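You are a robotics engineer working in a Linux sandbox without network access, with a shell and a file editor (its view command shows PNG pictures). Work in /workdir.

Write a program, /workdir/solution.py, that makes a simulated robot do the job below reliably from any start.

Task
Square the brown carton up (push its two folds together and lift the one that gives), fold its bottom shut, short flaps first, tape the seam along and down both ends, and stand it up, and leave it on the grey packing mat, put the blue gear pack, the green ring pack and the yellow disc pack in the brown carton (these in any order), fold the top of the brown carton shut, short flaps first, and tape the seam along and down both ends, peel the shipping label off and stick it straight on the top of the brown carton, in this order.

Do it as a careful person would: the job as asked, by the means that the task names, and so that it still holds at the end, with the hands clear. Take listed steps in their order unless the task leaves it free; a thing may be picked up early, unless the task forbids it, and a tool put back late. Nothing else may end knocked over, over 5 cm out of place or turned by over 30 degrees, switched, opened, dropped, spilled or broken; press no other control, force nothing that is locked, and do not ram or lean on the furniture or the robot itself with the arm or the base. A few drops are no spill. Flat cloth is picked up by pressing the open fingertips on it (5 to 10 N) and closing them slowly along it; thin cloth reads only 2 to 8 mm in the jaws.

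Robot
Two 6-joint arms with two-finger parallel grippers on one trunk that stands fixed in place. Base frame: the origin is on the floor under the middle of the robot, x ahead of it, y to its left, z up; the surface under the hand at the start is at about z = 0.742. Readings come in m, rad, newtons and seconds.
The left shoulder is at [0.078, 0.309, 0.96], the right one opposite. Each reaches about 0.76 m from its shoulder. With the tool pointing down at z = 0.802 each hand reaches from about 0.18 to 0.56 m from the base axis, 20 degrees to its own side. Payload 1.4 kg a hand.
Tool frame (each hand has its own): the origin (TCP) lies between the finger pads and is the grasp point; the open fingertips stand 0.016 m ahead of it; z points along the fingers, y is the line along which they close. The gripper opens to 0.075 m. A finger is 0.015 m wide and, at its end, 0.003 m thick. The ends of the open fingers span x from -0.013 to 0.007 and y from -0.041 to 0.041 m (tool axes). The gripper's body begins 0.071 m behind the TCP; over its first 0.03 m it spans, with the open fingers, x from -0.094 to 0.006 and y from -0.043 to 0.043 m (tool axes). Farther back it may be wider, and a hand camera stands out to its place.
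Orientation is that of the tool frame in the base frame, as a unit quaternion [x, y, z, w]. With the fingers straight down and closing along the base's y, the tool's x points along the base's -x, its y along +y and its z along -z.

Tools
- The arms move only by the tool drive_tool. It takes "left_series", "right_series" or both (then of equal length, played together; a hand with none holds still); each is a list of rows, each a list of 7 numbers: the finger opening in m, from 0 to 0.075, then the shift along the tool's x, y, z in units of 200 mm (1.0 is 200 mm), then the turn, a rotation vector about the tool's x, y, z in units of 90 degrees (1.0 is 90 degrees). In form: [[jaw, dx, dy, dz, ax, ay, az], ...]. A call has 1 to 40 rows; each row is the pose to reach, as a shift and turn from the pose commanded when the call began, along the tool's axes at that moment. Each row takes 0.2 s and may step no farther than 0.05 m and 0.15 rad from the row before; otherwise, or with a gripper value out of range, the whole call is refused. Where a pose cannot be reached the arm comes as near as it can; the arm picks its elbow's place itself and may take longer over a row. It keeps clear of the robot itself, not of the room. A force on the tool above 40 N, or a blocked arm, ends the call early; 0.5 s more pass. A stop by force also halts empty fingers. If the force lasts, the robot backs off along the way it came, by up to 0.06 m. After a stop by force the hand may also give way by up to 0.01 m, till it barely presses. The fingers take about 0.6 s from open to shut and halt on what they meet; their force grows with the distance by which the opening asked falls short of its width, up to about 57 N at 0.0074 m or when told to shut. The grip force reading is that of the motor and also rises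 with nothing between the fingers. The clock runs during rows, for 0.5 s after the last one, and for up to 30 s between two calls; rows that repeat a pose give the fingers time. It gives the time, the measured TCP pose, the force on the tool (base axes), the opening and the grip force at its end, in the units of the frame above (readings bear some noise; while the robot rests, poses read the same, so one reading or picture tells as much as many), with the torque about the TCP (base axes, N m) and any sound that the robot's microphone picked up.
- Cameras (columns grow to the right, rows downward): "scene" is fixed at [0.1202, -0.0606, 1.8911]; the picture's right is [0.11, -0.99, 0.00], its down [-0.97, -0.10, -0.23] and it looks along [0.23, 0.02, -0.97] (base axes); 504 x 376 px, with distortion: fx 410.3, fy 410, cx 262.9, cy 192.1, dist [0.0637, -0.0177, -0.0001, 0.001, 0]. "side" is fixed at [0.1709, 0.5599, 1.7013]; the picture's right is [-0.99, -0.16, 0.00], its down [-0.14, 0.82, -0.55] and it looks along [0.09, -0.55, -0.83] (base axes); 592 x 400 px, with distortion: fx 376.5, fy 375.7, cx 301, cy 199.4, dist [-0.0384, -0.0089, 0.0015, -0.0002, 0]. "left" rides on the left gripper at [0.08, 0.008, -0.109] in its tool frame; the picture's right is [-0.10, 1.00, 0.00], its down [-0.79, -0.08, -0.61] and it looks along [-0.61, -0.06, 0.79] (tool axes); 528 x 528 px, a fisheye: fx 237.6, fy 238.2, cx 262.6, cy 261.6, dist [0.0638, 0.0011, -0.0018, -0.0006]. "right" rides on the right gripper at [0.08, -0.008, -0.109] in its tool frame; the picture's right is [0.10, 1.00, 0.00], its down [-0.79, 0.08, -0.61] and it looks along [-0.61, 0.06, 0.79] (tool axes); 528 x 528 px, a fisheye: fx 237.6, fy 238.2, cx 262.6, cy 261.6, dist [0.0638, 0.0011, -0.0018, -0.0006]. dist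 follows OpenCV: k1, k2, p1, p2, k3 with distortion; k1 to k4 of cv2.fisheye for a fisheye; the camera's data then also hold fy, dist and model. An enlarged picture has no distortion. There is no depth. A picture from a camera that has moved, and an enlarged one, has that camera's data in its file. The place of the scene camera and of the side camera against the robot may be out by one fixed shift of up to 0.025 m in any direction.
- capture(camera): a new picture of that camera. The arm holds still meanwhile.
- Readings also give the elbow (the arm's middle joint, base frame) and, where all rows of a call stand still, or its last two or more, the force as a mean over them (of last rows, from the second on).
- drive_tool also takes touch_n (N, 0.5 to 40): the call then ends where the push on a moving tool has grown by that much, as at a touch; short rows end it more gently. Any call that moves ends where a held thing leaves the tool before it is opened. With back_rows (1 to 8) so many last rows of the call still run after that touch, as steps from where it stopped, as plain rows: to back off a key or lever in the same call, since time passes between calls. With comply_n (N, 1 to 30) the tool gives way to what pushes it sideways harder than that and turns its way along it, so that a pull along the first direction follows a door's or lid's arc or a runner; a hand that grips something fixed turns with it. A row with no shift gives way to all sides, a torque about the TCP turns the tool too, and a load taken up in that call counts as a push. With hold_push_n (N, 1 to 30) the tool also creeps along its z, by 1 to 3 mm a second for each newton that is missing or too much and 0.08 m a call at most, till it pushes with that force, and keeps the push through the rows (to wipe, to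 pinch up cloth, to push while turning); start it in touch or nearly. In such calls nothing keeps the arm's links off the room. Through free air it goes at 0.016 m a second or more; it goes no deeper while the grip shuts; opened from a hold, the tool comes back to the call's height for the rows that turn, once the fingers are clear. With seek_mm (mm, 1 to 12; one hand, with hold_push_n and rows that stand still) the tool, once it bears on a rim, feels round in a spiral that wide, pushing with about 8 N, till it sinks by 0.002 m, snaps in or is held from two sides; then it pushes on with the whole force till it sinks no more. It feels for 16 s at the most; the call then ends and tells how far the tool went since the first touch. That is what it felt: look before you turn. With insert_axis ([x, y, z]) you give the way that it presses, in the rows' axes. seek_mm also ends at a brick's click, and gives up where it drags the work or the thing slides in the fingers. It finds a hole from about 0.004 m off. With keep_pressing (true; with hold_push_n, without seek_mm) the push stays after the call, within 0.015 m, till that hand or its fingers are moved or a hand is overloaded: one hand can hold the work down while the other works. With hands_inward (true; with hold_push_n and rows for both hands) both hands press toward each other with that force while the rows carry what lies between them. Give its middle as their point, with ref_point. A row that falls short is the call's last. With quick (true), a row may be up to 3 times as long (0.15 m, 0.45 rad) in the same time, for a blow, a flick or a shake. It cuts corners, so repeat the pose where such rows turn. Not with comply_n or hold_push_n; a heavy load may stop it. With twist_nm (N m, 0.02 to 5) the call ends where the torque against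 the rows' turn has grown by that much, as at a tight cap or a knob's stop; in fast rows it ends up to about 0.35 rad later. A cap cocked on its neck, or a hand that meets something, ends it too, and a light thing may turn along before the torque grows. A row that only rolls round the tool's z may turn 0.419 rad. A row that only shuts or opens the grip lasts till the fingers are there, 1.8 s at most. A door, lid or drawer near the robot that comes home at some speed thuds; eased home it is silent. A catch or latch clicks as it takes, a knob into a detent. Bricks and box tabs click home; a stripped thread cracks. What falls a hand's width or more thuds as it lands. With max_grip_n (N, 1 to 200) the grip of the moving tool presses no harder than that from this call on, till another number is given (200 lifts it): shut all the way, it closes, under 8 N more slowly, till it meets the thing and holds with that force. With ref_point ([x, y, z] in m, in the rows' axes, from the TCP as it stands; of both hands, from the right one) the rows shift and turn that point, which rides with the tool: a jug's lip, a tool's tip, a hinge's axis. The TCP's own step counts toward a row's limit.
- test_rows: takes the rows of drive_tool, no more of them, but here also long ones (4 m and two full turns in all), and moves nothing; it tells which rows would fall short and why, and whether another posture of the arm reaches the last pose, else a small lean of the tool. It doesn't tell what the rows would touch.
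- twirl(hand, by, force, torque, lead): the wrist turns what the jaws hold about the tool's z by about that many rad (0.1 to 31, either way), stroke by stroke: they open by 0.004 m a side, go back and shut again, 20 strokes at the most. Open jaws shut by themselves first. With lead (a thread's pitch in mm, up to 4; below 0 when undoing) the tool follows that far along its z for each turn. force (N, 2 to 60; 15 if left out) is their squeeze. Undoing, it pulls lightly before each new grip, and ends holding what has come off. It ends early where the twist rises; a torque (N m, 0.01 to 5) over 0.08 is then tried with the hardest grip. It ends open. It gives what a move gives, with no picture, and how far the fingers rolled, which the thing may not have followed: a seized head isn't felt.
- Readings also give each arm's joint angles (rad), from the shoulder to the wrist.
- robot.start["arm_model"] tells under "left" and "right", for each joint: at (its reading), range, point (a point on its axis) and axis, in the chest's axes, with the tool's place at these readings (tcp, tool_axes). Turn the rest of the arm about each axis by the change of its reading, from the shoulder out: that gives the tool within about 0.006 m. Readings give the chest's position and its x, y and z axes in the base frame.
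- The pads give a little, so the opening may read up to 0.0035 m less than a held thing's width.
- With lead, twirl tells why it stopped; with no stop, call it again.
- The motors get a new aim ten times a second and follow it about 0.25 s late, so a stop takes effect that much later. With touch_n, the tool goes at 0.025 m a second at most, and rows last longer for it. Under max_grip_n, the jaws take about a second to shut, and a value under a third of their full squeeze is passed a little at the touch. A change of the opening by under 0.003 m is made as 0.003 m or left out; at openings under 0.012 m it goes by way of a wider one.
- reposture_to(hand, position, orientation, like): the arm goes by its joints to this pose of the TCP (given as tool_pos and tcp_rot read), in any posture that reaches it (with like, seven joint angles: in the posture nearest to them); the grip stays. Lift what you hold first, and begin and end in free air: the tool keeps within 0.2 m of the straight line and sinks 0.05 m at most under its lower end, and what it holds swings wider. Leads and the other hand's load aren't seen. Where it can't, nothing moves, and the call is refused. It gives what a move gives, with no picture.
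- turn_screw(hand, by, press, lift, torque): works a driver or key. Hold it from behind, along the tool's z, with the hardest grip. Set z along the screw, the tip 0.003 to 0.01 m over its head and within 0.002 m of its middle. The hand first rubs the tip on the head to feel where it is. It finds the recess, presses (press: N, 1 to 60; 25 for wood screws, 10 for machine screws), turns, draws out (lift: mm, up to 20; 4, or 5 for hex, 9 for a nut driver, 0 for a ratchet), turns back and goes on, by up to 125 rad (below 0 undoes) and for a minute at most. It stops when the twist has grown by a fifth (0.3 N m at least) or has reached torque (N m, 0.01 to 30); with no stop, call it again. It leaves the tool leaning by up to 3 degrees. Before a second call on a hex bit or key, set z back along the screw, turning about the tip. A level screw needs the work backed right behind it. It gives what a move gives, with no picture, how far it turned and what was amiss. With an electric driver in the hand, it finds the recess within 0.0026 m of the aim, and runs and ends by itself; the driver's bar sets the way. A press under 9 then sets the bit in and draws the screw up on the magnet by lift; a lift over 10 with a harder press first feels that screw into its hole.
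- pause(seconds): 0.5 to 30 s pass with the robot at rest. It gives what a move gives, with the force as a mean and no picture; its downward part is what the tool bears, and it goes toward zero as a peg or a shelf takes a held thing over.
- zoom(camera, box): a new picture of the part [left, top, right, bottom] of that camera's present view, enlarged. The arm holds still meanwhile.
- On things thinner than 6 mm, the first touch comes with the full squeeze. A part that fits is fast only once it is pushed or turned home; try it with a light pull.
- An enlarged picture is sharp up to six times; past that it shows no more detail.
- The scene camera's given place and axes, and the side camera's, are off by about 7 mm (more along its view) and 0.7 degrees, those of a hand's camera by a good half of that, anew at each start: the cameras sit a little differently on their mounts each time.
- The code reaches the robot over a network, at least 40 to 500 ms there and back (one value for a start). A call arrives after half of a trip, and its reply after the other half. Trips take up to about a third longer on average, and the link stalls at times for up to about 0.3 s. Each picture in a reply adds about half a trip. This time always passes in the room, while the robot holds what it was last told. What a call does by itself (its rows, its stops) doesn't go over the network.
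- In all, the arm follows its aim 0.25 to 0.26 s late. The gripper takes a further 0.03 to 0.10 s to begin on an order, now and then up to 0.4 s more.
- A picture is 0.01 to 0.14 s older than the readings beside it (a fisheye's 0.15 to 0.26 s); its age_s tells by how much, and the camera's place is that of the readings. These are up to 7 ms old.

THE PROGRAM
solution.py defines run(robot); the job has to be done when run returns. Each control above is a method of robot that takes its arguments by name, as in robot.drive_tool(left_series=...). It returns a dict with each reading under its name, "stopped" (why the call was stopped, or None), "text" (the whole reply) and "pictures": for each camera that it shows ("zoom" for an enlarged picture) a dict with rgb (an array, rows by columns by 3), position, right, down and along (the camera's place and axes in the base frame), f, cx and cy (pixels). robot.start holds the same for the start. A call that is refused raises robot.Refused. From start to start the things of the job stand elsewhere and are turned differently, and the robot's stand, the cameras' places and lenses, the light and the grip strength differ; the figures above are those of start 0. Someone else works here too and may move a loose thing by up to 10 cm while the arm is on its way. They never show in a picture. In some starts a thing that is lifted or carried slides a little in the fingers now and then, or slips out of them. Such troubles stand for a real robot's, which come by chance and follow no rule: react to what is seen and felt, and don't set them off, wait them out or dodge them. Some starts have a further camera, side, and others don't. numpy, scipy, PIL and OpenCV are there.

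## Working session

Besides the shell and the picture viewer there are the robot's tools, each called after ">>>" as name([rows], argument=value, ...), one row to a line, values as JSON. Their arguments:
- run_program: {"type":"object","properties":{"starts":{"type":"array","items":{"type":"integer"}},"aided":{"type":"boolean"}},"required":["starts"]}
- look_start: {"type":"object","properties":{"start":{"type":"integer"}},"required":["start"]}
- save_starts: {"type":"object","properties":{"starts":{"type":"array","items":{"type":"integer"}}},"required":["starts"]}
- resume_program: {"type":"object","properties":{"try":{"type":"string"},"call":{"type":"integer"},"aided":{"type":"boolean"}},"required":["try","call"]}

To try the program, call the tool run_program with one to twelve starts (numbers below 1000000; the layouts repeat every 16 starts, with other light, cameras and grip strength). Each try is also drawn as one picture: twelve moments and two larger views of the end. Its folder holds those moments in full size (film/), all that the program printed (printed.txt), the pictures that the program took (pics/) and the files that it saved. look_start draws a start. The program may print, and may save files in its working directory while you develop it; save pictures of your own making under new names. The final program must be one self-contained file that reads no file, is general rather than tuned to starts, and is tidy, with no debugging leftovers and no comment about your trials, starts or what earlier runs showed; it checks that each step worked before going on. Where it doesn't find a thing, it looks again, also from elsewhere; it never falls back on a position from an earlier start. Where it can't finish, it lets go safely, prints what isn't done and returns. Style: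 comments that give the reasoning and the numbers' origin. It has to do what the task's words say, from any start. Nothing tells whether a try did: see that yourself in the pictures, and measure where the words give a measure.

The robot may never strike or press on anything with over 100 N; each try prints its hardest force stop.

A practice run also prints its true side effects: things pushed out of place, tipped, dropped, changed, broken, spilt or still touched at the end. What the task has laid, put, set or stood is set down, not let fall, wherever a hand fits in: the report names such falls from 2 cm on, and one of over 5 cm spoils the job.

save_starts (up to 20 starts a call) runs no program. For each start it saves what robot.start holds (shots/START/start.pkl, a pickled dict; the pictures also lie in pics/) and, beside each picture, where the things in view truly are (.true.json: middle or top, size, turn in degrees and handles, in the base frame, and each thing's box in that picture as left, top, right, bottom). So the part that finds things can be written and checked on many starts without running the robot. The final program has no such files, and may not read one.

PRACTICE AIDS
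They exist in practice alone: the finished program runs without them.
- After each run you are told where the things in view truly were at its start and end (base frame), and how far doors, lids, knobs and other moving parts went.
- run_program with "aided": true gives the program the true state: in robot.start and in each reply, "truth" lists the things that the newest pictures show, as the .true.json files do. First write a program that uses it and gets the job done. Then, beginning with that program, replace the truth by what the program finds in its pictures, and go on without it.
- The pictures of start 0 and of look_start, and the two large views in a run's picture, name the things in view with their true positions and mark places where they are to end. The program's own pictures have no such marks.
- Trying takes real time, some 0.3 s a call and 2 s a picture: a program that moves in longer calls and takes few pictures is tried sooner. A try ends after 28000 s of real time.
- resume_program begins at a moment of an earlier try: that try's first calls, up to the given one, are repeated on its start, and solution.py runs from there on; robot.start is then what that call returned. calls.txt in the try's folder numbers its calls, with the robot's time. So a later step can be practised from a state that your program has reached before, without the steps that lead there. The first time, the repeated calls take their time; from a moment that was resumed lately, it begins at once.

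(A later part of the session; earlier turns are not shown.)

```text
truly, at the start (base frame, m): brown carton middle [0.341, -0.294, 0.744], turned -84.0 degrees; grey packing mat top [0.385, -0.3, 0.742], turned -90.0 degrees; blue gear pack middle [0.426, 0.098, 0.754], turned -161.0 degrees; brown carton inside top [0.296, -0.298, 0.82], turned -84.0 degrees; green ring pack middle [0.241, -0.043, 0.755], turned -4.0 degrees; yellow disc pack middle [0.315, 0.092, 0.754], turned 27.0 degrees; shipping label middle [0.527, -0.027, 0.815], turned -61.0 degrees; brown carton left wall middle [0.337, -0.259, 0.75], turned to 2.0 degrees (shut 90.0, open 0.0); brown carton left bottom flap middle [0.253, -0.267, 0.75], turned to 0.0 degrees (shut 90.0, open 0.0); brown carton front bottom flap middle [0.252, -0.303, 0.744], turned to 0.0 degrees (shut 90.0, open 0.0); brown carton left top flap middle [0.422, -0.25, 0.75], turned to 0.0 degrees (shut 90.0, open 0.0); brown carton front top flap middle [0.429, -0.285, 0.744], turned to 0.0 degrees (shut 90.0, open 0.0); brown carton back wall middle [0.356, -0.443, 0.753], turned to 178.0 degrees (shut 90.0, open 0.0); brown carton back bottom flap middle [0.267, -0.452, 0.753], turned to 0.0 degrees (shut 90.0, open 0.0); brown carton back top flap middle [0.444, -0.434, 0.753], turned to 0.0 degrees (shut 90.0, open 0.0); brown carton right bottom flap middle [0.275, -0.486, 0.746], turned to -0.0 degrees (shut 90.0, open 0.0)
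truly, at the end (base frame, m): brown carton middle [0.329, -0.128, 0.868], turned -86.0 degrees; grey packing mat top [0.385, -0.3, 0.742], turned -90.0 degrees; blue gear pack middle [0.426, 0.098, 0.754], turned -161.0 degrees; brown carton inside top [0.406, -0.123, 0.913], turned -86.0 degrees; green ring pack middle [0.241, -0.043, 0.755], turned -4.0 degrees; yellow disc pack middle [0.315, 0.092, 0.754], turned 27.0 degrees; shipping label middle [0.527, -0.027, 0.815], turned -61.0 degrees; brown carton right bottom flap middle [0.412, -0.227, 0.953], turned to 12.0 degrees (shut 90.0, open 0.0); red tape gun middle [0.449, -0.486, 0.791], turned 92.0 degrees; brown carton right wall middle [0.413, -0.235, 0.868], turned to 89.3 degrees (shut 90.0, open 0.0); brown carton right top flap middle [0.413, -0.234, 0.784], turned to 1.5 degrees (shut 90.0, open 0.0); brown carton front bottom flap middle [0.367, -0.125, 0.919], turned to 90.8 degrees (shut 90.0, open 0.0); brown carton back bottom flap middle [0.444, -0.122, 0.918], turned to 91.0 degrees (shut 90.0, open 0.0); brown carton front top flap middle [0.33, -0.128, 0.78], turned to 1.6 degrees (shut 90.0, open 0.0); brown carton back wall middle [0.483, -0.12, 0.868], turned to 90.7 degrees (shut 90.0, open 0.0); brown carton left bottom flap middle [0.401, -0.05, 0.909], turned to 98.9 degrees (shut 90.0, open 0.0)
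truly, parts that move: brown carton left wall turns from 90 (shut) to 0 (open) degrees: 2 at the start, 2 to 135 on the way, 89.3 at the end; brown carton left bottom flap turns from 90 (shut) to 0 (open) degrees: 0 at the start, 0 to 172 on the way, 98.9 at the end; brown carton front bottom flap turns from 90 (shut) to 0 (open) degrees: 0 at the start, -3.4 to 91.4 on the way, 90.8 at the end; brown carton left top flap turns from 90 (shut) to 0 (open) degrees: 0 at the start, 0 to 1.4 on the way, 0.8 at the end; brown carton front top flap turns from 90 (shut) to 0 (open) degrees: 0 at the start, -9.2 to 4.4 on the way, 1.6 at the end; brown carton back wall turns from 90 (shut) to 0 (open) degrees: 178 at the start, 45 to 178 on the way, 90.7 at the end; brown carton back bottom flap turns from 90 (shut) to 0 (open) degrees: 0 at the start, -21.8 to 91.5 on the way, 91 at the end; brown carton back top flap turns from 90 (shut) to 0 (open) degrees: 0 at the start, -8.7 to 4.1 on the way, 1.5 at the end
196 'fold the back bottom flap': the carton is no longer where it was.
281 'tape the bottom': the gun is caught.
360 'tape the bottom': the gun is caught.
389 'tape the bottom': a move was cut short (stopped in row 6 (right hand): the held thing left the tool; the commanded pose is now 
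435 'tape the bottom': the gun is caught.
488 'tape the bottom': the gun is caught.
543 'tape the bottom': the gun is caught.
599 'tape the bottom': the gun is caught.
651 'tape the bottom': the gun is caught.
705 'tape the bottom': the gun is caught.
738 'tape the bottom': a move was cut short (stopped in row 37 (right hand): the held thing left the tool; the commanded pose is now
757 'tape the bottom': the right hand has no room to move the gun.
781 'tape the bottom': the gun is not to be seen.
805 'tape the bottom': the gun is not to be seen.
830 'tape the bottom': the gun is not to be seen.
856 'tape the bottom': the gun is not to be seen.
862 Not done: tape the bottom; lay the gun aside; stand the carton up; put the green pack in; put the blue pack in; put the yellow pack in; fold the left 
862 END real 3134 cpu 89

start 25: the program ran to its end; ended at 833 s after 428 calls; force stops 0; side effects: none; picture: runs/104_start25/film.png
truly, at the start (base frame, m): brown carton middle [0.424, -0.124, 0.744], turned -101.0 degrees; grey packing mat top [0.435, -0.25, 0.742], turned -90.0 degrees; blue gear pack middle [0.388, 0.226, 0.754], turned 88.0 degrees; brown carton inside top [0.381, -0.115, 0.82], turned -101.0 degrees; green ring pack middle [0.467, 0.17, 0.755], turned -90.0 degrees; yellow disc pack middle [0.546, 0.175, 0.754], turned 166.0 degrees; shipping label middle [0.531, 0.06, 0.815], turned -90.0 degrees; brown carton front bottom flap middle [0.337, -0.107, 0.744], turned to 0.0 degrees (shut 90.0, open 0.0); brown carton left bottom flap middle [0.348, -0.073, 0.75], turned to 0.0 degrees (shut 90.0, open 0.0); brown carton back bottom flap middle [0.309, -0.254, 0.753], turned to 0.0 degrees (shut 90.0, open 0.0); brown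 carton left wall middle [0.431, -0.089, 0.75], turned to 2.0 degrees (shut 90.0, open 0.0); brown carton right bottom flap middle [0.306, -0.289, 0.746], turned to -0.0 degrees (shut 90.0, open 0.0); brown carton back wall middle [0.396, -0.271, 0.753], turned to 178.0 degrees (shut 90.0, open 0.0); brown carton right wall middle [0.389, -0.305, 0.746], turned to 2.0 degrees (shut 90.0, open 0.0); brown carton left top flap middle [0.514, -0.105, 0.75], turned to 0.0 degrees (shut 90.0, open 0.0); brown carton front top flap middle [0.512, -0.14, 0.744], turned to 0.0 degrees (shut 90.0, open 0.0)
truly, at the end (base frame, m): brown carton middle [0.377, -0.167, 0.868], turned -84.0 degrees; grey packing mat top [0.435, -0.25, 0.742], turned -90.0 degrees; blue gear pack middle [0.388, 0.226, 0.754], turned 88.0 degrees; brown carton inside top [0.453, -0.16, 0.913], turned -84.0 degrees; green ring pack middle [0.467, 0.17, 0.755], turned -90.0 degrees; yellow disc pack middle [0.546, 0.175, 0.754], turned 166.0 degrees; shipping label middle [0.531, 0.061, 0.815], turned -90.0 degrees; brown carton right wall middle [0.464, -0.274, 0.868], turned to 87.4 degrees (shut 90.0, open 0.0); brown carton right bottom flap middle [0.462, -0.237, 0.908], turned to 101.3 degrees (shut 90.0, open 0.0); brown carton front bottom flap middle [0.401, -0.165, 0.948], turned to 39.8 degrees (shut 90.0, open 0.0); brown carton right top flap middle [0.464, -0.274, 0.784], turned to 0.0 degrees (shut 90.0, open 0.0); red tape gun middle [0.58, -0.5, 0.77], turned 130.0 degrees; brown carton back bottom flap middle [0.505, -0.161, 0.948], turned to 40.6 degrees (shut 90.0, open 0.0); brown carton front top flap middle [0.377, -0.167, 0.78], turned to 1.0 degrees (shut 90.0, open 0.0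); brown carton left bottom flap middle [0.445, -0.089, 0.909], turned to 99.5 degrees (shut 90.0, open 0.0); brown carton back wall middle [0.53, -0.159, 0.868], turned to 92.6 degrees (shut 90.0, open 0.0)
truly, parts that move: brown carton front bottom flap turns from 90 (shut) to 0 (open) degrees: 0 at the start, -5.1 to 81.3 on the way, 39.8 at the end; brown carton left bottom flap turns from 90 (shut) to 0 (open) degrees: 0 at the start, 0 to 172 on the way, 99.5 at the end; brown carton back bottom flap turns from 90 (shut) to 0 (open) degrees: 0 at the start, -19 to 80.7 on the way, 40.6 at the end; brown carton left wall turns from 90 (shut) to 0 (open) degrees: 2 at the start, 2 to 135 on the way, 87.4 at the end; brown carton right bottom flap turns from 90 (shut) to 0 (open) degrees: -0 at the start, -6.6 to 172 on the way, 101.3 at the end; brown carton back wall turns from 90 (shut) to 0 (open) degrees: 178 at the start, 45 to 178 on the way, 92.6 at the end; brown carton right wall turns from 90 (shut) to 0 (open) degrees: 2 at the start, 2 to 135 on the way, 87.4 at the end; brown carton left top flap turns from 90 (shut) to 0 (open) degrees: 0 at the start, 0 to 1.3 on the way, 1.1 at the end
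63 'square the carton up': spoilt.
292 'tape the bottom': a move was cut short (stopped in row 21 (right hand): the held thing left the tool; the commanded pose is now
325 'tape the bottom': the right hand has no room to move the gun.
334 'tape the bottom': the right hand has no room to move the gun.
342 'tape the bottom': the right hand has no room to move the gun.
350 'tape the bottom': the right hand has no room to move the gun.
358 'tape the bottom': the right hand has no room to move the gun.
366 'tape the bottom': the right hand has no room to move the gun.
374 'tape the bottom': the right hand has no room to move the gun.
382 'tape the bottom': the right hand has no room to move the gun.
390 'tape the bottom': the right hand has no room to move the gun.
398 'tape the bottom': the right hand has no room to move the gun.
406 'tape the bottom': the right hand has no room to move the gun.
413 'tape the bottom': the right hand has no room to move the gun.
421 'tape the bottom': the right hand has no room to move the gun.
428 Not done: tape the bottom; lay the gun aside; stand the carton up; put the green pack in; put the blue pack in; put the yellow pack in; fold the left 
428 END real 1143 cpu 35

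start 31: the program ran to its end; ended at 1492 s after 703 calls; force stops 0; side effects: none; picture: runs/104_start31/film.png
truly, at the start (base frame, m): brown carton middle [0.423, -0.194, 0.744], turned -117.0 degrees; grey packing mat top [0.385, -0.25, 0.742], turned -90.0 degrees; blue gear pack middle [0.421, 0.026, 0.754], turned -21.0 degrees; brown carton inside top [0.383, -0.174, 0.82], turned -117.0 degrees; green ring pack middle [0.493, 0.206, 0.755], turned 77.0 degrees; yellow disc pack middle [0.277, 0.13, 0.754], turned 139.0 degrees; shipping label middle [0.585, -0.022, 0.815], turned -65.0 degrees; brown carton front bottom flap middle [0.344, -0.154, 0.744], turned to 0.0 degrees (shut 90.0, open 0.0); brown carton left bottom flap middle [0.363, -0.124, 0.75], turned to 0.0 degrees (shut 90.0, open 0.0); brown carton left wall middle [0.439, -0.163, 0.75], turned to 2.0 degrees (shut 90.0, open 0.0); brown carton back bottom flap middle [0.276, -0.288, 0.753], turned to 0.0 degrees (shut 90.0, open 0.0); brown carton back wall middle [0.356, -0.328, 0.753], turned to 178.0 degrees (shut 90.0, open 0.0); brown carton right bottom flap middle [0.264, -0.321, 0.746], turned to -0.0 degrees (shut 90.0, open 0.0); brown carton left top flap middle [0.515, -0.201, 0.75], turned to 0.0 degrees (shut 90.0, open 0.0); brown carton front top flap middle [0.503, -0.234, 0.744], turned to 0.0 degrees (shut 90.0, open 0.0); brown carton right wall middle [0.34, -0.359, 0.746], turned to 2.0 degrees (shut 90.0, open 0.0)
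truly, at the end (base frame, m): brown carton middle [0.38, -0.154, 0.868], turned -87.0 degrees; grey packing mat top [0.385, -0.25, 0.742], turned -90.0 degrees; blue gear pack middle [0.421, 0.026, 0.754], turned -21.0 degrees; brown carton inside top [0.457, -0.149, 0.913], turned -87.0 degrees; green ring pack middle [0.493, 0.206, 0.755], turned 77.0 degrees; yellow disc pack middle [0.277, 0.13, 0.754], turned 139.0 degrees; shipping label middle [0.589, -0.028, 0.818], turned -68.0 degrees; brown carton right bottom flap middle [0.464, -0.262, 0.953], turned to 1.2 degrees (shut 90.0, open 0.0); red tape gun middle [0.472, -0.574, 0.789], turned 90.0 degrees; brown carton right wall middle [0.464, -0.263, 0.868], turned to 88.6 degrees (shut 90.0, open 0.0); brown carton front bottom flap middle [0.418, -0.152, 0.919], turned to 90.8 degrees (shut 90.0, open 0.0); brown carton right top flap middle [0.464, -0.262, 0.784], turned to 0.4 degrees (shut 90.0, open 0.0); brown carton back bottom flap middle [0.496, -0.151, 0.918], turned to 91.3 degrees (shut 90.0, open 0.0); brown carton front top flap middle [0.38, -0.154, 0.78], turned to -0.5 degrees (shut 90.0, open 0.0); brown carton back wall middle [0.534, -0.148, 0.868], turned to 91.4 degrees (shut 90.0, open 0.0)
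truly, parts that move: brown carton front bottom flap turns from 90 (shut) to 0 (open) degrees: 0 at the start, -0.3 to 91.3 on the way, 90.8 at the end; brown carton left bottom flap turns from 90 (shut) to 0 (open) degrees: 0 at the start, 0 to 172 on the way, 101.9 at the end; brown carton left wall turns from 90 (shut) to 0 (open) degrees: 2 at the start, 2 to 95.2 on the way, 88.6 at the end; brown carton back bottom flap turns from 90 (shut) to 0 (open) degrees: 0 at the start, -16.9 to 92.8 on the way, 91.3 at the end; brown carton back wall turns from 90 (shut) to 0 (open) degrees: 178 at the start, 45 to 178 on the way, 91.4 at the end; brown carton right bottom flap turns from 90 (shut) to 0 (open) degrees: -0 at the start, -1.4 to 7.1 on the way, 1.2 at the end; brown carton left top flap turns from 90 (shut) to 0 (open) degrees: 0 at the start, 0 to 3.4 on the way, 2.7 at the end; brown carton front top flap turns from 90 (shut) to 0 (open) degrees: 0 at the start, -1.3 to 2.7 on the way, -0.5 at the end
192 'fold the back bottom flap': the carton is no longer where it was.
266 'tape the bottom': the gun is caught.
323 'tape the bottom': the gun is caught.
378 'tape the bottom': the gun is caught.
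421 'tape the bottom': a move was cut short (stopped in row 4 (right hand): the held thing left the tool; the commanded pose is now 
442 'tape the bottom': the right hand has no room to move the gun.
467 'tape the bottom': the gun is not to be seen.
487 'tape the bottom': the right hand has no room to move the gun.
512 'tape the bottom': the gun is not to be seen.
537 'tape the bottom': the gun is not to be seen.
562 'tape the bottom': the gun is not to be seen.
588 'tape the bottom': the gun is not to be seen.
612 'tape the bottom': the gun is not to be seen.
626 'tape the bottom': the right hand has no room to move the gun.
651 'tape the bottom': the gun is not to be seen.
671 'tape the bottom': the right hand has no room to move the gun.
697 'tape the bottom': the gun is not to be seen.
703 Not done: tape the bottom; lay the gun aside; stand the carton up; put the green pack in; put the blue pack in; put the yellow pack in; fold the left 
703 END real 2161 cpu 100

start 33: the program ran to its end; ended at 888 s after 447 calls; force stops 0; side effects: pk carton right is still touched; pk carton left is still touched; picture: runs/104_start33/film.png
truly, at the start (base frame, m): brown carton middle [0.435, -0.225, 0.744], turned -90.0 degrees; grey packing mat top [0.435, -0.3, 0.742], turned -90.0 degrees; blue gear pack middle [0.414, 0.178, 0.754], turned -4.0 degrees; brown carton inside top [0.39, -0.225, 0.82], turned -90.0 degrees; green ring pack middle [0.258, 0.004, 0.755], turned 6.0 degrees; yellow disc pack middle [0.422, 0.077, 0.754], turned 147.0 degrees; shipping label middle [0.531, 0.01, 0.815], turned -90.0 degrees; brown carton left bottom flap middle [0.35, -0.19, 0.75], turned to 0.0 degrees (shut 90.0, open 0.0); brown carton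 front bottom flap middle [0.346, -0.225, 0.744], turned to 0.0 degrees (shut 90.0, open 0.0); brown carton left wall middle [0.435, -0.19, 0.75], turned to 2.0 degrees (shut 90.0, open 0.0); brown carton back bottom flap middle [0.346, -0.375, 0.753], turned to 0.0 degrees (shut 90.0, open 0.0); brown carton back wall middle [0.435, -0.375, 0.753], turned to 178.0 degrees (shut 90.0, open 0.0); brown carton right bottom flap middle [0.35, -0.41, 0.746], turned to -0.0 degrees (shut 90.0, open 0.0); brown carton left top flap middle [0.52, -0.19, 0.75], turned to 0.0 degrees (shut 90.0, open 0.0); brown carton front top flap middle [0.524, -0.225, 0.744], turned to 0.0 degrees (shut 90.0, open 0.0); brown carton right wall middle [0.435, -0.41, 0.746], turned to 2.0 degrees (shut 90.0, open 0.0)
truly, at the end (base frame, m): brown carton middle [0.362, -0.2, 0.868], turned -88.0 degrees; grey packing mat top [0.435, -0.3, 0.742], turned -90.0 degrees; blue gear pack middle [0.414, 0.178, 0.754], turned -4.0 degrees; brown carton inside top [0.438, -0.198, 0.913], turned -88.0 degrees; green ring pack middle [0.258, 0.004, 0.755], turned 6.0 degrees; yellow disc pack middle [0.422, 0.077, 0.754], turned 147.0 degrees; shipping label middle [0.531, 0.011, 0.815], turned -90.0 degrees; brown carton left wall middle [0.435, -0.088, 0.868], turned to 88.1 degrees (shut 90.0, open 0.0); brown carton right wall middle [0.442, -0.312, 0.868], turned to 88.1 degrees (shut 90.0, open 0.0); brown carton left bottom flap middle [0.435, -0.126, 0.909], turned to 99.3 degrees (shut 90.0, open 0.0); brown carton right bottom flap middle [0.442, -0.275, 0.907], turned to 101.8 degrees (shut 90.0, open 0.0); brown carton right top flap middle [0.442, -0.312, 0.784], turned to 0.0 degrees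 (shut 90.0, open 0.0); brown carton left top flap middle [0.435, -0.088, 0.784], turned to 0.0 degrees (shut 90.0, open 0.0); brown carton front bottom flap middle [0.4, -0.199, 0.919], turned to 90.5 degrees (shut 90.0, open 0.0); brown carton back bottom flap middle [0.477, -0.201, 0.919], turned to 90.6 degrees (shut 90.0, open 0.0); brown carton back wall middle [0.515, -0.2, 0.868], turned to 91.9 degrees (shut 90.0, open 0.0)
truly, parts that move: brown carton left bottom flap turns from 90 (shut) to 0 (open) degrees: 0 at the start, 0 to 172 on the way, 99.3 at the end; brown carton front bottom flap turns from 90 (shut) to 0 (open) degrees: 0 at the start, -5.2 to 90.6 on the way, 90.5 at the end; brown carton left wall turns from 90 (shut) to 0 (open) degrees: 2 at the start, 2 to 91.9 on the way, 88.1 at the end; brown carton back bottom flap turns from 90 (shut) to 0 (open) degrees: 0 at the start, -16.3 to 90.7 on the way, 90.6 at the end; brown carton back wall turns from 90 (shut) to 0 (open) degrees: 178 at the start, 45 to 178 on the way, 91.9 at the end; brown carton right bottom flap turns from 90 (shut) to 0 (open) degrees: -0 at the start, -5.2 to 172 on the way, 101.8 at the end; brown carton left top flap turns from 90 (shut) to 0 (open) degrees: 0 at the start, 0 to 0 on the way, 0 at the end; brown carton front top flap turns from 90 (shut) to 0 (open) degrees: 0 at the start, -2.2 to 1.7 on the way, 0.6 at the end
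65 'square the carton up': spoilt.
240 'fold the back bottom flap': a move was cut short (stopped in row 17 (left hand): the arm was blocked; the commanded pose is now
320 'tape the bottom': the gun is caught.
447 END , **k)
                ~^^^^^^^^^
  File "solution.py", line 1741, in roll_over
    lead(0, 1, step=0.004)
    ~~~~^^^^^^^^^^^^^^^^^^
  File "solution.py", line 1732, in lead
    swung(rig)  #dev
    ~~~~~^^^^^
  File "solution.py", line 2833, in swung
    r = rig.read(rig.robot.capture(camera='scene')); t = SPY[0].truth['brown carton']; print('   swing %.1f' % r['time'], fmt(t['centre']), t['yaw'], t['tilt'], *(a.name[0] + fmt(-a.lag()) for a in rig.arms))
                                                                                                               ~^^^^^^^^
KeyError: 'time'

447 END real 1352 cpu 41

start 22: the program ran to its end; ended at 640 s after 349 calls; force stops 0; side effects: pk carton right is still touched; pk carton left is still touched; picture: runs/104_start22/film.png
truly, at the start (base frame, m): grey packing mat top [0.385, -0.25, 0.742], turned -90.0 degrees; blue gear pack middle [0.365, 0.194, 0.754], turned -23.0 degrees; brown carton inside top [0.38, -0.178, 0.82], turned -172.0 degrees; green ring pack middle [0.233, 0.035, 0.755], turned -68.0 degrees; yellow disc pack middle [0.452, 0.069, 0.754], turned 3.0 degrees; shipping label middle [0.55, 0.064, 0.815], turned -101.0 degrees; brown carton left wall middle [0.42, -0.217, 0.75], turned to 2.0 degrees (shut 90.0, open 0.0); brown carton left bottom flap middle [0.409, -0.133, 0.75], turned to 0.0 degrees (shut 90.0, open 0.0); brown carton left top flap middle [0.432, -0.302, 0.75], turned to 0.0 degrees (shut 90.0, open 0.0); brown carton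 front bottom flap middle [0.374, -0.134, 0.744], turned to 0.0 degrees (shut 90.0, open 0.0); brown carton front top flap middle [0.397, -0.31, 0.744], turned to 0.0 degrees (shut 90.0, open 0.0); brown carton back wall middle [0.237, -0.242, 0.753], turned to 178.0 degrees (shut 90.0, open 0.0); brown carton back bottom flap middle [0.225, -0.154, 0.753], turned to 0.0 degrees (shut 90.0, open 0.0); brown carton back top flap middle [0.249, -0.33, 0.753], turned to 0.0 degrees (shut 90.0, open 0.0); brown carton right bottom flap middle [0.191, -0.163, 0.746], turned to -0.0 degrees (shut 90.0, open 0.0); leaflet middle [0.707, -0.406, 0.873], turned -94.0 degrees
truly, at the end (base frame, m): brown carton middle [0.38, -0.173, 0.868], turned -85.0 degrees; grey packing mat top [0.385, -0.25, 0.742], turned -90.0 degrees; blue gear pack middle [0.365, 0.194, 0.754], turned -23.0 degrees; brown carton inside top [0.456, -0.166, 0.913], turned -85.0 degrees; green ring pack middle [0.233, 0.035, 0.755], turned -68.0 degrees; yellow disc pack middle [0.452, 0.069, 0.754], turned 3.0 degrees; shipping label middle [0.55, 0.064, 0.815], turned -101.0 degrees; brown carton right wall middle [0.466, -0.279, 0.868], turned to 89.1 degrees (shut 90.0, open 0.0); brown carton left wall middle [0.448, -0.056, 0.868], turned to 89.1 degrees (shut 90.0, open 0.0); brown carton right bottom flap middle [0.463, -0.241, 0.909], turned to 99.8 degrees (shut 90.0, open 0.0); brown carton left bottom flap middle [0.45, -0.093, 0.908], turned to 100.2 degrees (shut 90.0, open 0.0); brown carton left top flap middle [0.448, -0.057, 0.784], turned to 1.1 degrees (shut 90.0, open 0.0); brown carton right top flap middle [0.466, -0.279, 0.784], turned to 0.0 degrees (shut 90.0, open 0.0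); brown carton front bottom flap middle [0.418, -0.169, 0.919], turned to 90.8 degrees (shut 90.0, open 0.0); brown carton back bottom flap middle [0.495, -0.165, 0.919], turned to 90.7 degrees (shut 90.0, open 0.0); brown carton back wall middle [0.533, -0.162, 0.868], turned to 90.9 degrees (shut 90.0, open 0.0)
truly, parts that move: brown carton left wall turns from 90 (shut) to 0 (open) degrees: 2 at the start, 2 to 135 on the way, 89.1 at the end; brown carton left bottom flap turns from 90 (shut) to 0 (open) degrees: 0 at the start, -1.7 to 172 on the way, 100.2 at the end; brown carton left top flap turns from 90 (shut) to 0 (open) degrees: 0 at the start, 0 to 4 on the way, 1.1 at the end; brown carton front bottom flap turns from 90 (shut) to 0 (open) degrees: 0 at the start, -4.6 to 90.9 on the way, 90.8 at the end; brown carton front top flap turns from 90 (shut) to 0 (open) degrees: 0 at the start, -0.5 to 5 on the way, 0.9 at the end; brown carton back wall turns from 90 (shut) to 0 (open) degrees: 178 at the start, 45 to 178 on the way, 90.9 at the end; brown carton back bottom flap turns from 90 (shut) to 0 (open) degrees: 0 at the start, -21.8 to 90.8 on the way, 90.7 at the end; brown carton back top flap turns from 90 (shut) to 0 (open) degrees: 0 at the start, -1.2 to 4 on the way, 1 at the end
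349 END , **k)
                ~^^^^^^^^^
  File "solution.py", line 1741, in roll_over
    lead(0, 1, step=0.004)
    ~~~~^^^^^^^^^^^^^^^^^^
  File "solution.py", line 1732, in lead
    swung(rig)  #dev
    ~~~~~^^^^^
  File "solution.py", line 2833, in swung
    r = rig.read(rig.robot.capture(camera='scene')); t = SPY[0].truth['brown carton']; print('   swing %.1f' % r['time'], fmt(t['centre']), t['yaw'], t['tilt'], *(a.name[0] + fmt(-a.lag()) for a in rig.arms))
                                                                                                               ~^^^^^^^^
KeyError: 'time'

349 END real 1039 cpu 31
```

```bash
cd /workdir
for s in 31 46; do echo "--- $s"; awk '/== stand it on/{p=1} /tape the bottom/{p=0} p' runs/104_start$s/log.txt | grep -v '^    t ' | cut -c1-170 | head -34; done
```

```text
--- 31
== stand it on its top at call 90, t 194, real 304
    check 93 0.62 0.62 [-1 0 1]
    check 97 0.63 0.61 [1 -0 1]
   watch 102 l[1 -4 4][-3 4 1] r[1 -3 -2][-2 -0 -1] bbf=-0 fbf=3 lbf=1 rbf=-0 btf=1 ftf=-0 ltf=3 rtf=-0 bw=88 lw=92 rw=92
  saw 112 carton 0.79 [424 -153 870] yaw -82.0 [91 -0 0 2 1 1 -1 -1 5] moved [-0 2 2] [0.1 0.3 1.0]
      err [0.0 -1.3 2.8] 0.3 bbf=-0 fbf=2 lbf=1 rbf=-0 btf=1 ftf=-0 ltf=3 rtf=-0 bw=89 lw=91 rw=91
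    check 115 0.93 0.93 [-1 1 -0]
    check 121 0.70 0.66 [1 -2 -0]
   fits [0.47 0.78]
  saw 168 carton 0.78 [442 -148 868] yaw -73.7 [87 -1 150 -1 119 1 -2 -2 2] moved [18 6 -3] [-0.4 -0.0 8.3]
      err [0.6 -1.2 0.3] -0.4 bbf=-1 fbf=1 lbf=119 rbf=-0 btf=1 ftf=1 ltf=3 rtf=-0 bw=93 lw=87 rw=87
== fold the left bottom flap at call 168, t 296, real 477
== fold the right bottom flap at call 168, t 296, real 477
    check 171 0.64 0.59 [-0 1 -1]
   fits [0.52 0.51]
   fits [0.52 0.51 0.52]
  saw 189 carton 0.73 [449 -156 869] yaw -84.4 [88 -1 150 -2 118 1 -0 -2 2] moved [9 9 1] [0.4 -0.6 1.1]
      err [0.8 -1.2 0.9] -0.2 bbf=-1 fbf=-0 lbf=102 rbf=-0 btf=1 ftf=1 ltf=3 rtf=0 bw=93 lw=87 rw=87
    check 192 0.25 0.05 [-0 0 -0]
      elsewhere 0.33 [-30 -27 1]
Trouble with the step 'fold the back bottom flap': the carton is no longer where it was.
   fits [0.60 0.76]
  saw 201 carton 0.76 [450 -158 869] yaw -84.7 [88 -2 -1 -1 102 1 -2 1 1] moved [1 -1 0] [-0.0 0.5 -0.3]
      err [1.5 -3.0 1.9] -0.5 bbf=-1 fbf=-0 lbf=102 rbf=-0 btf=1 ftf=1 ltf=3 rtf=0 bw=93 lw=87 rw=87
    check 204 0.28 0.28 [-0 1 0]
      elsewhere 0.27 [5 11 1]
  saw 215 carton 0.69 [455 -154 868] yaw -85.1 [89 -0 -1 42 106 4 -2 0 -3] moved [5 3 -1] [0.5 -0.2 -0.3]
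      err [-1.7 -2.9 0.7] 0.2 bbf=40 fbf=-0 lbf=101 rbf=-0 btf=1 ftf=1 ltf=3 rtf=0 bw=93 lw=87 rw=87
== fold the back bottom flap at call 215, t 407, real 632
    check 218 0.51 0.51 [1 0 0]
  saw 229 carton 0.78 [458 -153 870] yaw -84.2 [88 39 -2 41 106 2 -2 -0 2] moved [4 1 1] [-0.7 0.0 0.9]
      err [0.0 -1.6 2.2] 0.1 bbf=40 fbf=40 lbf=101 rbf=-0 btf=1 ftf=2 ltf=3 rtf=0 bw=92 lw=88 rw=88
== fold the front bottom flap at call 229, t 438, real 680
  saw 232 gun 0.79 [366 -588 769] yaw 10.5 [] moved [3 0 1] [0.1 -0.2 4.7]
--- 46
== stand it on its top at call 102, t 255, real 379
    check 105 0.76 0.76 [1 -0 -0]
    check 109 0.92 0.92 [0 -1 -1]
   watch 114 l[0 -2 -0][-4 4 -1] r[-0 -1 -1][6 0 2] bbf=1 fbf=-1 lbf=1 rbf=-1 btf=1 ftf=0 ltf=1 rtf=0 bw=88 lw=92 rw=92
  saw 124 carton 0.88 [431 -216 869] yaw -82.8 [87 0 -1 1 1 2 0 -0 1] moved [0 -4 -2] [0.1 -0.1 0.5]
      err [-2.2 0.7 1.6] 0.4 bbf=1 fbf=-1 lbf=1 rbf=-1 btf=1 ftf=0 ltf=1 rtf=0 bw=93 lw=87 rw=87
    check 128 0.79 0.79 [0 2 0]
    check 132 0.82 0.82 [2 -2 0]
   fits [-0.25 0.80]
  saw 180 carton 0.80 [458 -212 870] yaw -63.2 [87 -2 142 2 118 1 1 0 0] moved [27 4 1] [-0.2 -0.0 19.7]
      err [0.1 0.2 2.4] 0.1 bbf=1 fbf=-1 lbf=117 rbf=-0 btf=1 ftf=1 ltf=1 rtf=0 bw=93 lw=87 rw=87
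== fold the left bottom flap at call 180, t 391, real 594
== fold the right bottom flap at call 180, t 391, real 594
    check 183 0.61 0.53 [-0 0 -0]
  saw 193 carton 0.69 [445 -215 869] yaw -85.5 [88 -1 142 -0 118 0 -1 0 2] moved [5 2 -2] [0.1 -0.4 0.0]
      err [-0.4 0.5 0.3] -0.3 bbf=1 fbf=-1 lbf=98 rbf=-0 btf=1 ftf=1 ltf=1 rtf=0 bw=93 lw=87 rw=87
    check 196 0.35 0.10 [-0 1 0]
      elsewhere 0.35 [-22 -24 -0]
Trouble with the step 'fold the back bottom flap': the carton is no longer where it was.
   fits [0.65 0.82]
  saw 205 carton 0.82 [445 -214 869] yaw -85.4 [88 -0 0 0 97 -0 0 1 1] moved [-0 0 0] [-0.2 -0.1 0.1]
      err [-0.4 0.6 0.1] -0.2 bbf=1 fbf=-1 lbf=98 rbf=-0 btf=2 ftf=1 ltf=1 rtf=0 bw=93 lw=87 rw=87
    check 208 0.46 0.46 [-0 0 2]
  saw 219 carton 0.75 [452 -213 870] yaw -84.7 [87 -3 -1 42 98 1 -0 2 1] moved [7 1 1] [-0.0 0.2 0.7]
      err [-1.2 1.2 1.6] -0.4 bbf=41 fbf=-1 lbf=98 rbf=-0 btf=2 ftf=1 ltf=1 rtf=0 bw=93 lw=87 rw=87
== fold the back bottom flap at call 219, t 500, real 737
    check 222 0.73 0.73 [0 0 0]
  saw 233 carton 0.75 [454 -215 871] yaw -84.2 [87 43 -1 43 99 1 -0 0 0] moved [2 -1 1] [-0.1 0.5 0.4]
      err [0.5 0.7 3.1] 0.0 bbf=41 fbf=41 lbf=98 rbf=-0 btf=2 ftf=1 ltf=1 rtf=0 bw=92 lw=88 rw=88
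== fold the front bottom flap at call 233, t 535, real 791
  saw 236 gun 0.87 [363 -647 770] yaw 9.7 [] moved [-0 -0 -0] [-0.0 -0.1 0.1]
  saw 238 gun 0.73 [364 -648 770] yaw 9.8 [] moved [0 -0 0] [0.1 -0.2 0.2]
  saw 244 gun 0.51 [47 -17 4] yaw 0.6 [] moved [-1 1 -0] [0.0 -0.2 0.3]
    check 248 0.87 0.86 [-0 0 -1]
```

```bash
cd /workdir; for s in 16 20 21 34 39 40 43 46 25 31 33 22; do echo -n "$s: "; awk '/== stand it on/{p=1} /== fold the left bottom/{p=0} p' runs/104_start$s/log.txt | grep -E 'err|Trouble|watch' | sed -E 's/.*lbf=([-0-9]+).* rw=([0-9]+).*/\1@\2/; s/.*Trouble.*/T/' | tr '\n' ' '; echo; done; grep -h strip runs/104_start*/log.txt
```

```text
16: 0@90 0@90 99@88 
20: 1@92 1@91 T 40@87 40@84 40@92 40@86 T 66@87 66@86 66@90 66@90 106@87 
21: 0@93 0@88 103@89 
34: -1@97 -1@90 110@87 
39: 0@92 0@90 104@87 
40: 0@92 0@92 98@91 
43: 99@92 
46: 1@92 1@87 117@87 
25: 1@90 1@90 100@90 
31: 1@92 1@91 119@87 
33: 1@90 1@89 100@88 
22: 0@92 0@92 109@87 
   strip 346 [94 89 88 88 11 9 10] [-0.88 0.16 0.45]
   strip 348 [78 78 75 69 40 31 23] [0.63 -0.55 0.55]
   strip 562 [77 72 71 69 15 11 12] [-0.87 -0.25 0.43]
   strip 564 [73 70 63 61 23 24 27] [0.67 -0.55 0.50]
   strip 334 [85 82 83 85 14 12 12] [-0.88 0.02 0.48]
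   strip 336 [83 76 74 72 24 18 14] [0.69 -0.45 0.57]
   strip 432 [89 87 86 86 14 14 13] [-0.90 0.09 0.44]
   strip 434 [70 68 62 56 25 20 18] [0.65 -0.62 0.44]
   strip 385 [76 80 77 76 16 13 14] [-0.86 0.09 0.50]
   strip 387 [21 0 82 79 26 22 22] [0.63 -0.42 0.66]
   strip 475 [73 74 71 71 9 6 6] [-0.88 -0.03 0.48]
   strip 477 [84 86 86 86 29 28 31] [0.62 -0.33 0.71]
   strip 538 [86 85 85 83 15 14 13] [-0.85 -0.19 0.49]
   strip 540 [81 78 74 74 29 31 33] [0.57 -0.57 0.59]
   strip 604 [86 86 86 85 22 22 24] [-0.81 -0.11 0.58]
   strip 606 [85 86 88 87 27 27 27] [0.66 -0.24 0.71]
   strip 414 [78 80 80 77 16 15 16] [-0.88 -0.12 0.46]
   strip 416 [79 82 74 70 20 19 23] [0.64 -0.53 0.55]
```

```bash
cd /workdir; for s in 20 46 21; do echo "--- $s"; awk '/== stand it on/{p=1} /== fold the left bottom/{p=0} p' runs/104_start$s/log.txt | grep -E '^    t |Trouble' | sed -E 's/ l\[.*\]F\[0 0 0\]//; s/    t //' | cut -c1-110 | head -26; done
```

```text
--- 20
146 0 r[0 -7 -2]F[1 -3 -6] [358 -168 867] -83 t89 bbf=0 fbf=1 lbf=2 rbf=1 rw=91
147 1 r[-1 -1 -1]F[0 -2 -5] 
149 2 r[-1 4 3]F[1 -2 -5] 
150 3 r[2 -4 2]F[1 -3 -5] 
153 4 r[-0 -5 -1]F[0 -1 -5] [360 -177 866] -83 t89 bbf=-1 fbf=1 lbf=52 rbf=1 rw=91
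155 5 r[-5 1 -1]F[1 -0 -6] 
162 6 r[-1 -13 -8]F[-1 -6 -6] 
164 7 r[-1 -5 1]F[0 2 -5] 
172 8 r[5 4 12]F[1 -5 -12] [394 -227 875] -72 t90 bbf=-2 fbf=1 lbf=68 rbf=1 rw=91
179 9 r[3 6 21]F[-2 -3 -12] 
Trouble with the step 'fold the left bottom flap': the left flap is caught.
235 0 r[-3 -9 -9]F[-0 -2 -3] [362 -178 866] -88 t89 bbf=-1 fbf=-1 lbf=47 rbf=2 rw=86
236 1 r[-6 -8 -10]F[-0 -2 -3] 
237 2 r[-4 -4 -6]F[-0 -2 -3] 
238 3 r[-4 -5 -7]F[1 -2 -4] 
240 4 r[3 1 -1]F[1 -1 -5] [360 -224 866] -82 t89 bbf=-1 fbf=-2 lbf=59 rbf=1 rw=86
247 5 r[1 7 3]F[-2 -6 -8] 
254 6 r[1 6 12]F[-1 -6 -10] 
261 7 r[2 4 16]F[-2 -3 -12] 
269 8 r[0 11 20]F[-1 -5 -11] [361 -221 872] -83 t88 bbf=-1 fbf=-2 lbf=112 rbf=1 rw=86
Trouble with the step 'fold the left bottom flap': the left flap is caught.
324 0 r[-5 -5 -9]F[0 -2 -4] [365 -172 866] -85 t89 bbf=-1 fbf=-1 lbf=74 rbf=1 rw=90
331 1 r[-8 -6 -12]F[0 -1 -5] 
338 2 r[-8 -4 -12]F[0 -1 -5] 
345 3 r[-8 -3 -10]F[0 -0 -5] 
349 4 r[-1 -0 -8]F[2 2 -5] [368 -170 866] -85 t89 bbf=-1 fbf=-1 lbf=105 rbf=1 rw=88
--- 46
141 0 r[-1 -7 -1]F[1 0 -8] [359 -217 868] -82 t90 bbf=1 fbf=-1 lbf=5 rbf=-1 rw=87
145 1 r[-0 4 0]F[2 -2 -7] 
146 2 r[2 0 1]F[2 -2 -7] 
147 3 r[3 -4 -2]F[1 -2 -6] 
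149 4 r[-1 -1 -3]F[1 -1 -6] [361 -222 868] -82 t90 bbf=1 fbf=-1 lbf=52 rbf=-1 rw=87
152 5 r[2 5 0]F[0 -4 -8] 
156 6 r[1 4 4]F[-1 -6 -10] 
163 7 r[-7 -9 -16]F[-0 0 -5] 
167 8 r[-0 -2 -7]F[2 3 -4] [362 -219 883] -82 t92 bbf=1 fbf=-1 lbf=125 rbf=-0 rw=87
170 9 r[4 4 -2]F[-1 4 -3] 
171 10 r[-2 2 -1]F[-1 4 -3] 
172 11 r[-1 5 1]F[-1 5 -2] 
174 12 r[2 0 3]F[-1 5 -1] [375 -223 889] -71 t91 bbf=1 fbf=-1 lbf=172 rbf=-0 rw=86
--- 21
144 0 r[0 -7 -1]F[-0 0 -8] [358 -259 866] -84 t89 bbf=1 fbf=-1 lbf=5 rbf=1 rw=88
148 1 r[-0 3 1]F[0 -2 -8] 
149 2 r[1 -2 0]F[0 -2 -7] 
150 3 r[0 -4 -1]F[-0 -2 -7] 
154 4 r[-2 -2 -7]F[2 -0 -4] [360 -280 866] -83 t89 bbf=1 fbf=-1 lbf=52 rbf=1 rw=88
159 5 r[-1 4 -3]F[-1 -4 -5] 
160 6 r[-3 2 2]F[-1 -3 -5] 
161 7 r[-2 1 -0]F[-1 -3 -5] 
164 8 r[-2 1 3]F[0 -2 -6] [361 -280 866] -84 t89 bbf=0 fbf=-1 lbf=120 rbf=1 rw=88
170 9 r[0 1 -7]F[2 5 -2] 
173 10 r[-3 6 -2]F[-2 4 -2] 
175 11 r[-2 6 -4]F[1 5 -1] 
179 12 r[4 -1 -2]F[-2 5 -1] [357 -259 866] -82 t89 bbf=0 fbf=-1 lbf=172 rbf=1 rw=89
```

```bash
cd /workdir; grep -n 'follow(' prog/*.py | cut -c1-80; t(){ awk -v a=$2 -v b=$3 '{n=($1=="watch"||$1==">>")?$2:$1} (n+0>=a && n+0<=b && ($1=="watch"||$1==">>"||$1+0>0)){print}' runs/104_start$1/log.txt | sed -E 's/ (btf|ftf|ltf|rtf|bw|lw)=[-0-9]+//g; s/^ +//' | cut -c1-130; }; echo 16; t 16 280 335;  echo 21; t 21 360 396; echo 33; t 33 295 320
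```

```text
prog/p2_drive.py:107:    def follow(self, arm, way, pushes, tolerance):
prog/p6_flaps.py:53:        for k in rig.follow(arm, self.way[1:], self.pushes, 
16
watch 281 l[-5 -9 1][2 0 12] bbf=91 fbf=90 lbf=99 rbf=102 rw=88
283 0.0 [146 -56] [-6 -5 -4] [3 3 2]  
284 0.0 [146 -56] [1 -1 -0] [3 3 3]  
285 6.5 [126 -56] [1 -2 -0] [-0 5 3]  
287 6.5 [126 -40] [-4 -2 -3] [-0 6 5] rip [386 -176 872] -83 t90 bbf=91 fbf=90 lbf=99 rbf=102 rw=88
288 6.5 [126 -22] [-5 -1 -2] [-0 6 6] rip 
289 6.5 [126 -9] [-6 -0 -0] [-0 6 6] rip 
290 0.5 [126 -7] [-2 2 1] [-0 5 5] rip 
292 0.0 [123 12] [-2 2 2] [1 4 4] rip [386 -181 868] -83 t90 bbf=91 fbf=90 lbf=99 rbf=102 rw=88
293 0.0 [102 14] [-1 0 -2] [2 4 5] rip 
294 7.5 [100 12] [3 2 0] [-0 3 -0] rip 
295 7.5 [85 12] [9 3 1] [-5 1 0] rip 
297 7.5 [65 12] [2 0 0] [-6 1 0] rip [386 -181 868] -83 t90 bbf=91 fbf=90 lbf=99 rbf=102 rw=88
298 7.5 [45 12] [1 -1 -0] [-7 2 0] rip 
301 7.0 [20 12] [-3 -1 0] [-6 2 0] rip 
302 7.0 [-5 12] [2 2 0] [-7 1 0] rip 
304 7.0 [-30 12] [3 -2 0] [-9 2 0] rip [386 -181 868] -83 t90 bbf=91 fbf=90 lbf=99 rbf=102 rw=87
305 7.0 [-55 12] [0 -0 0] [-9 2 0] rip 
306 7.0 [-80 12] [1 -0 0] [-9 3 0] rip 
307 5.5 [-100 12] [-3 0 0] [-7 2 0] rip 
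309 0.5 [-106 12] [-5 1 -0] [-4 2 0]  [386 -181 868] -83 t90 bbf=91 fbf=90 lbf=99 rbf=102 rw=87
310 0.0 [-142 12] [-4 -0 -3] [-2 2 2]  
311 0.0 [-142 0] [-3 1 -4] [0 1 4]  
312 0.0 [-138 -11] [2 1 -3] [-1 1 6]  
318 5.0 [-126 -11] [1 2 -1] [0 0 6] rip [387 -182 868] -84 t90 bbf=91 fbf=90 lbf=99 rbf=102 rw=87
319 5.0 [-126 -26] [2 1 4] [0 -0 4] rip 
320 5.0 [-126 -41] [2 0 7] [0 -1 -0] rip 
321 5.0 [-126 -56] [2 -3 0] [0 1 -0] rip 
323 0.0 [-126 -56] [1 -3 1] [-0 3 -1]  [387 -182 868] -84 t90 bbf=91 fbf=90 lbf=99 rbf=102 rw=87
324 0.0 [-132 -62] [-0 0 -1] [-0 3 -0]  
327 0.0 [-166 -56] [0 2 -3] [-0 1 2]  
328 0.0 [-196 -41] [-4 3 -1] [2 -0 2]  
>> 329 ['heard: snap']
330 0.0 [-216 -21] [4 -1 -2] [-0 0 4]  [387 -182 868] -84 t90 bbf=90 fbf=90 lbf=99 rbf=102 rw=87
21
watch 369 l[-4 -8 2][-0 -0 10] bbf=91 fbf=91 lbf=102 rbf=101 rw=88
371 0.0 [146 -56] [-2 -1 0] [1 0 -0]  
372 6.5 [126 -56] [-23 -5 -3] [-0 4 2]  
373 6.5 [126 -40] [-29 -9 -4] [-0 9 4] rip 
375 6.5 [126 -22] [-29 -2 -1] [-0 10 5] rip [356 -225 866] -88 t89 bbf=90 fbf=91 lbf=102 rbf=101 rw=87
376 6.5 [126 -9] [-29 -2 0] [-0 11 5] rip 
377 0.5 [125 -7] [-21 2 -2] [-0 10 6]  
378 0.0 [122 12] [-1 9 5] [1 5 3]  
380 0.0 [102 14] [-0 1 -3] [1 4 5]  [356 -225 866] -88 t89 bbf=90 fbf=91 lbf=102 rbf=101 rw=87
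381 7.5 [100 12] [-9 -28 -36] [6 21 -0]  
>> 382 ['heard: snap']
382 7.5 [85 12] [3 -20 -46] [4 30 0]  
383 7.5 [65 12] [24 -22 -51] [-11 31 0]  
385 7.5 [45 12] [34 -33 -47] [-28 32 0]  [350 -204 866] -91 t89 bbf=90 fbf=91 lbf=102 rbf=101 rw=87
386 7.5 [45 12] [21 -34 -46] [-28 32 0]  
387 7.5 [45 12] [21 -34 -46] [-28 32 0]  
388 7.5 [45 12] [21 -34 -46] [-28 32 0]  
390 9.5 [100 12] [-45 -41 -70] [-3 30 0]  [351 -189 866] -92 t89 bbf=90 fbf=91 lbf=102 rbf=101 rw=87
391 9.5 [100 12] [-24 -41 -69] [10 29 0]  
392 9.5 [100 12] [-11 -36 -66] [15 29 0]  
393 9.5 [100 12] [-8 -36 -66] [18 29 0]  
395 9.5 [85 12] [-3 -41 -71] [18 29 0]  [351 -189 866] -92 t89 bbf=90 fbf=91 lbf=102 rbf=101 rw=87
396 9.5 [65 12] [-0 -46 -76] [16 29 0]  
33
watch 298 l[-8 -7 8][-1 3 15] bbf=70 fbf=83 lbf=99 rbf=102 rw=88
300 0.0 [146 -56] [-5 -7 -8] [3 4 5]  
301 0.0 [146 -56] [2 4 5] [2 1 1]  
302 0.0 [146 -56] [-2 -3 -5] [3 3 5]  
304 0.0 [146 -56] [1 3 4] [2 1 2]  [370 -211 868] -84 t90 bbf=70 fbf=83 lbf=99 rbf=102 rw=88
305 6.5 [126 -56] [0 -2 -1] [-0 2 3]  
306 6.5 [126 -40] [-0 -1 -1] [-0 3 3] rip 
307 6.5 [126 -22] [-0 -1 -1] [0 3 4] rip 
309 6.5 [126 -9] [-0 -1 -1] [-0 4 5] rip [371 -211 868] -84 t90 bbf=70 fbf=83 lbf=99 rbf=102 rw=88
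310 0.5 [126 -7] [-3 1 3] [-0 3 3]  
311 0.0 [123 12] [-2 1 3] [1 2 1]  
312 0.0 [102 14] [10 0 -4] [-4 2 3]  
314 0.0 [102 14] [10 1 -3] [-10 2 5]  [371 -211 868] -84 t90 bbf=70 fbf=83 lbf=99 rbf=102 rw=88
315 0.0 [102 14] [9 -0 -2] [-16 2 7]  
316 0.0 [102 14] [9 -1 -1] [-21 2 7]  
317 7.5 [100 12] [13 1 -5] [-29 2 0]  
319 7.5 [85 12] [26 -5 -5] [-30 3 -0]  [371 -211 868] -84 t90 bbf=70 fbf=84 lbf=99 rbf=102 rw=88
320 7.5 [65 12] [42 -18 -6] [-29 12 -0]  
```

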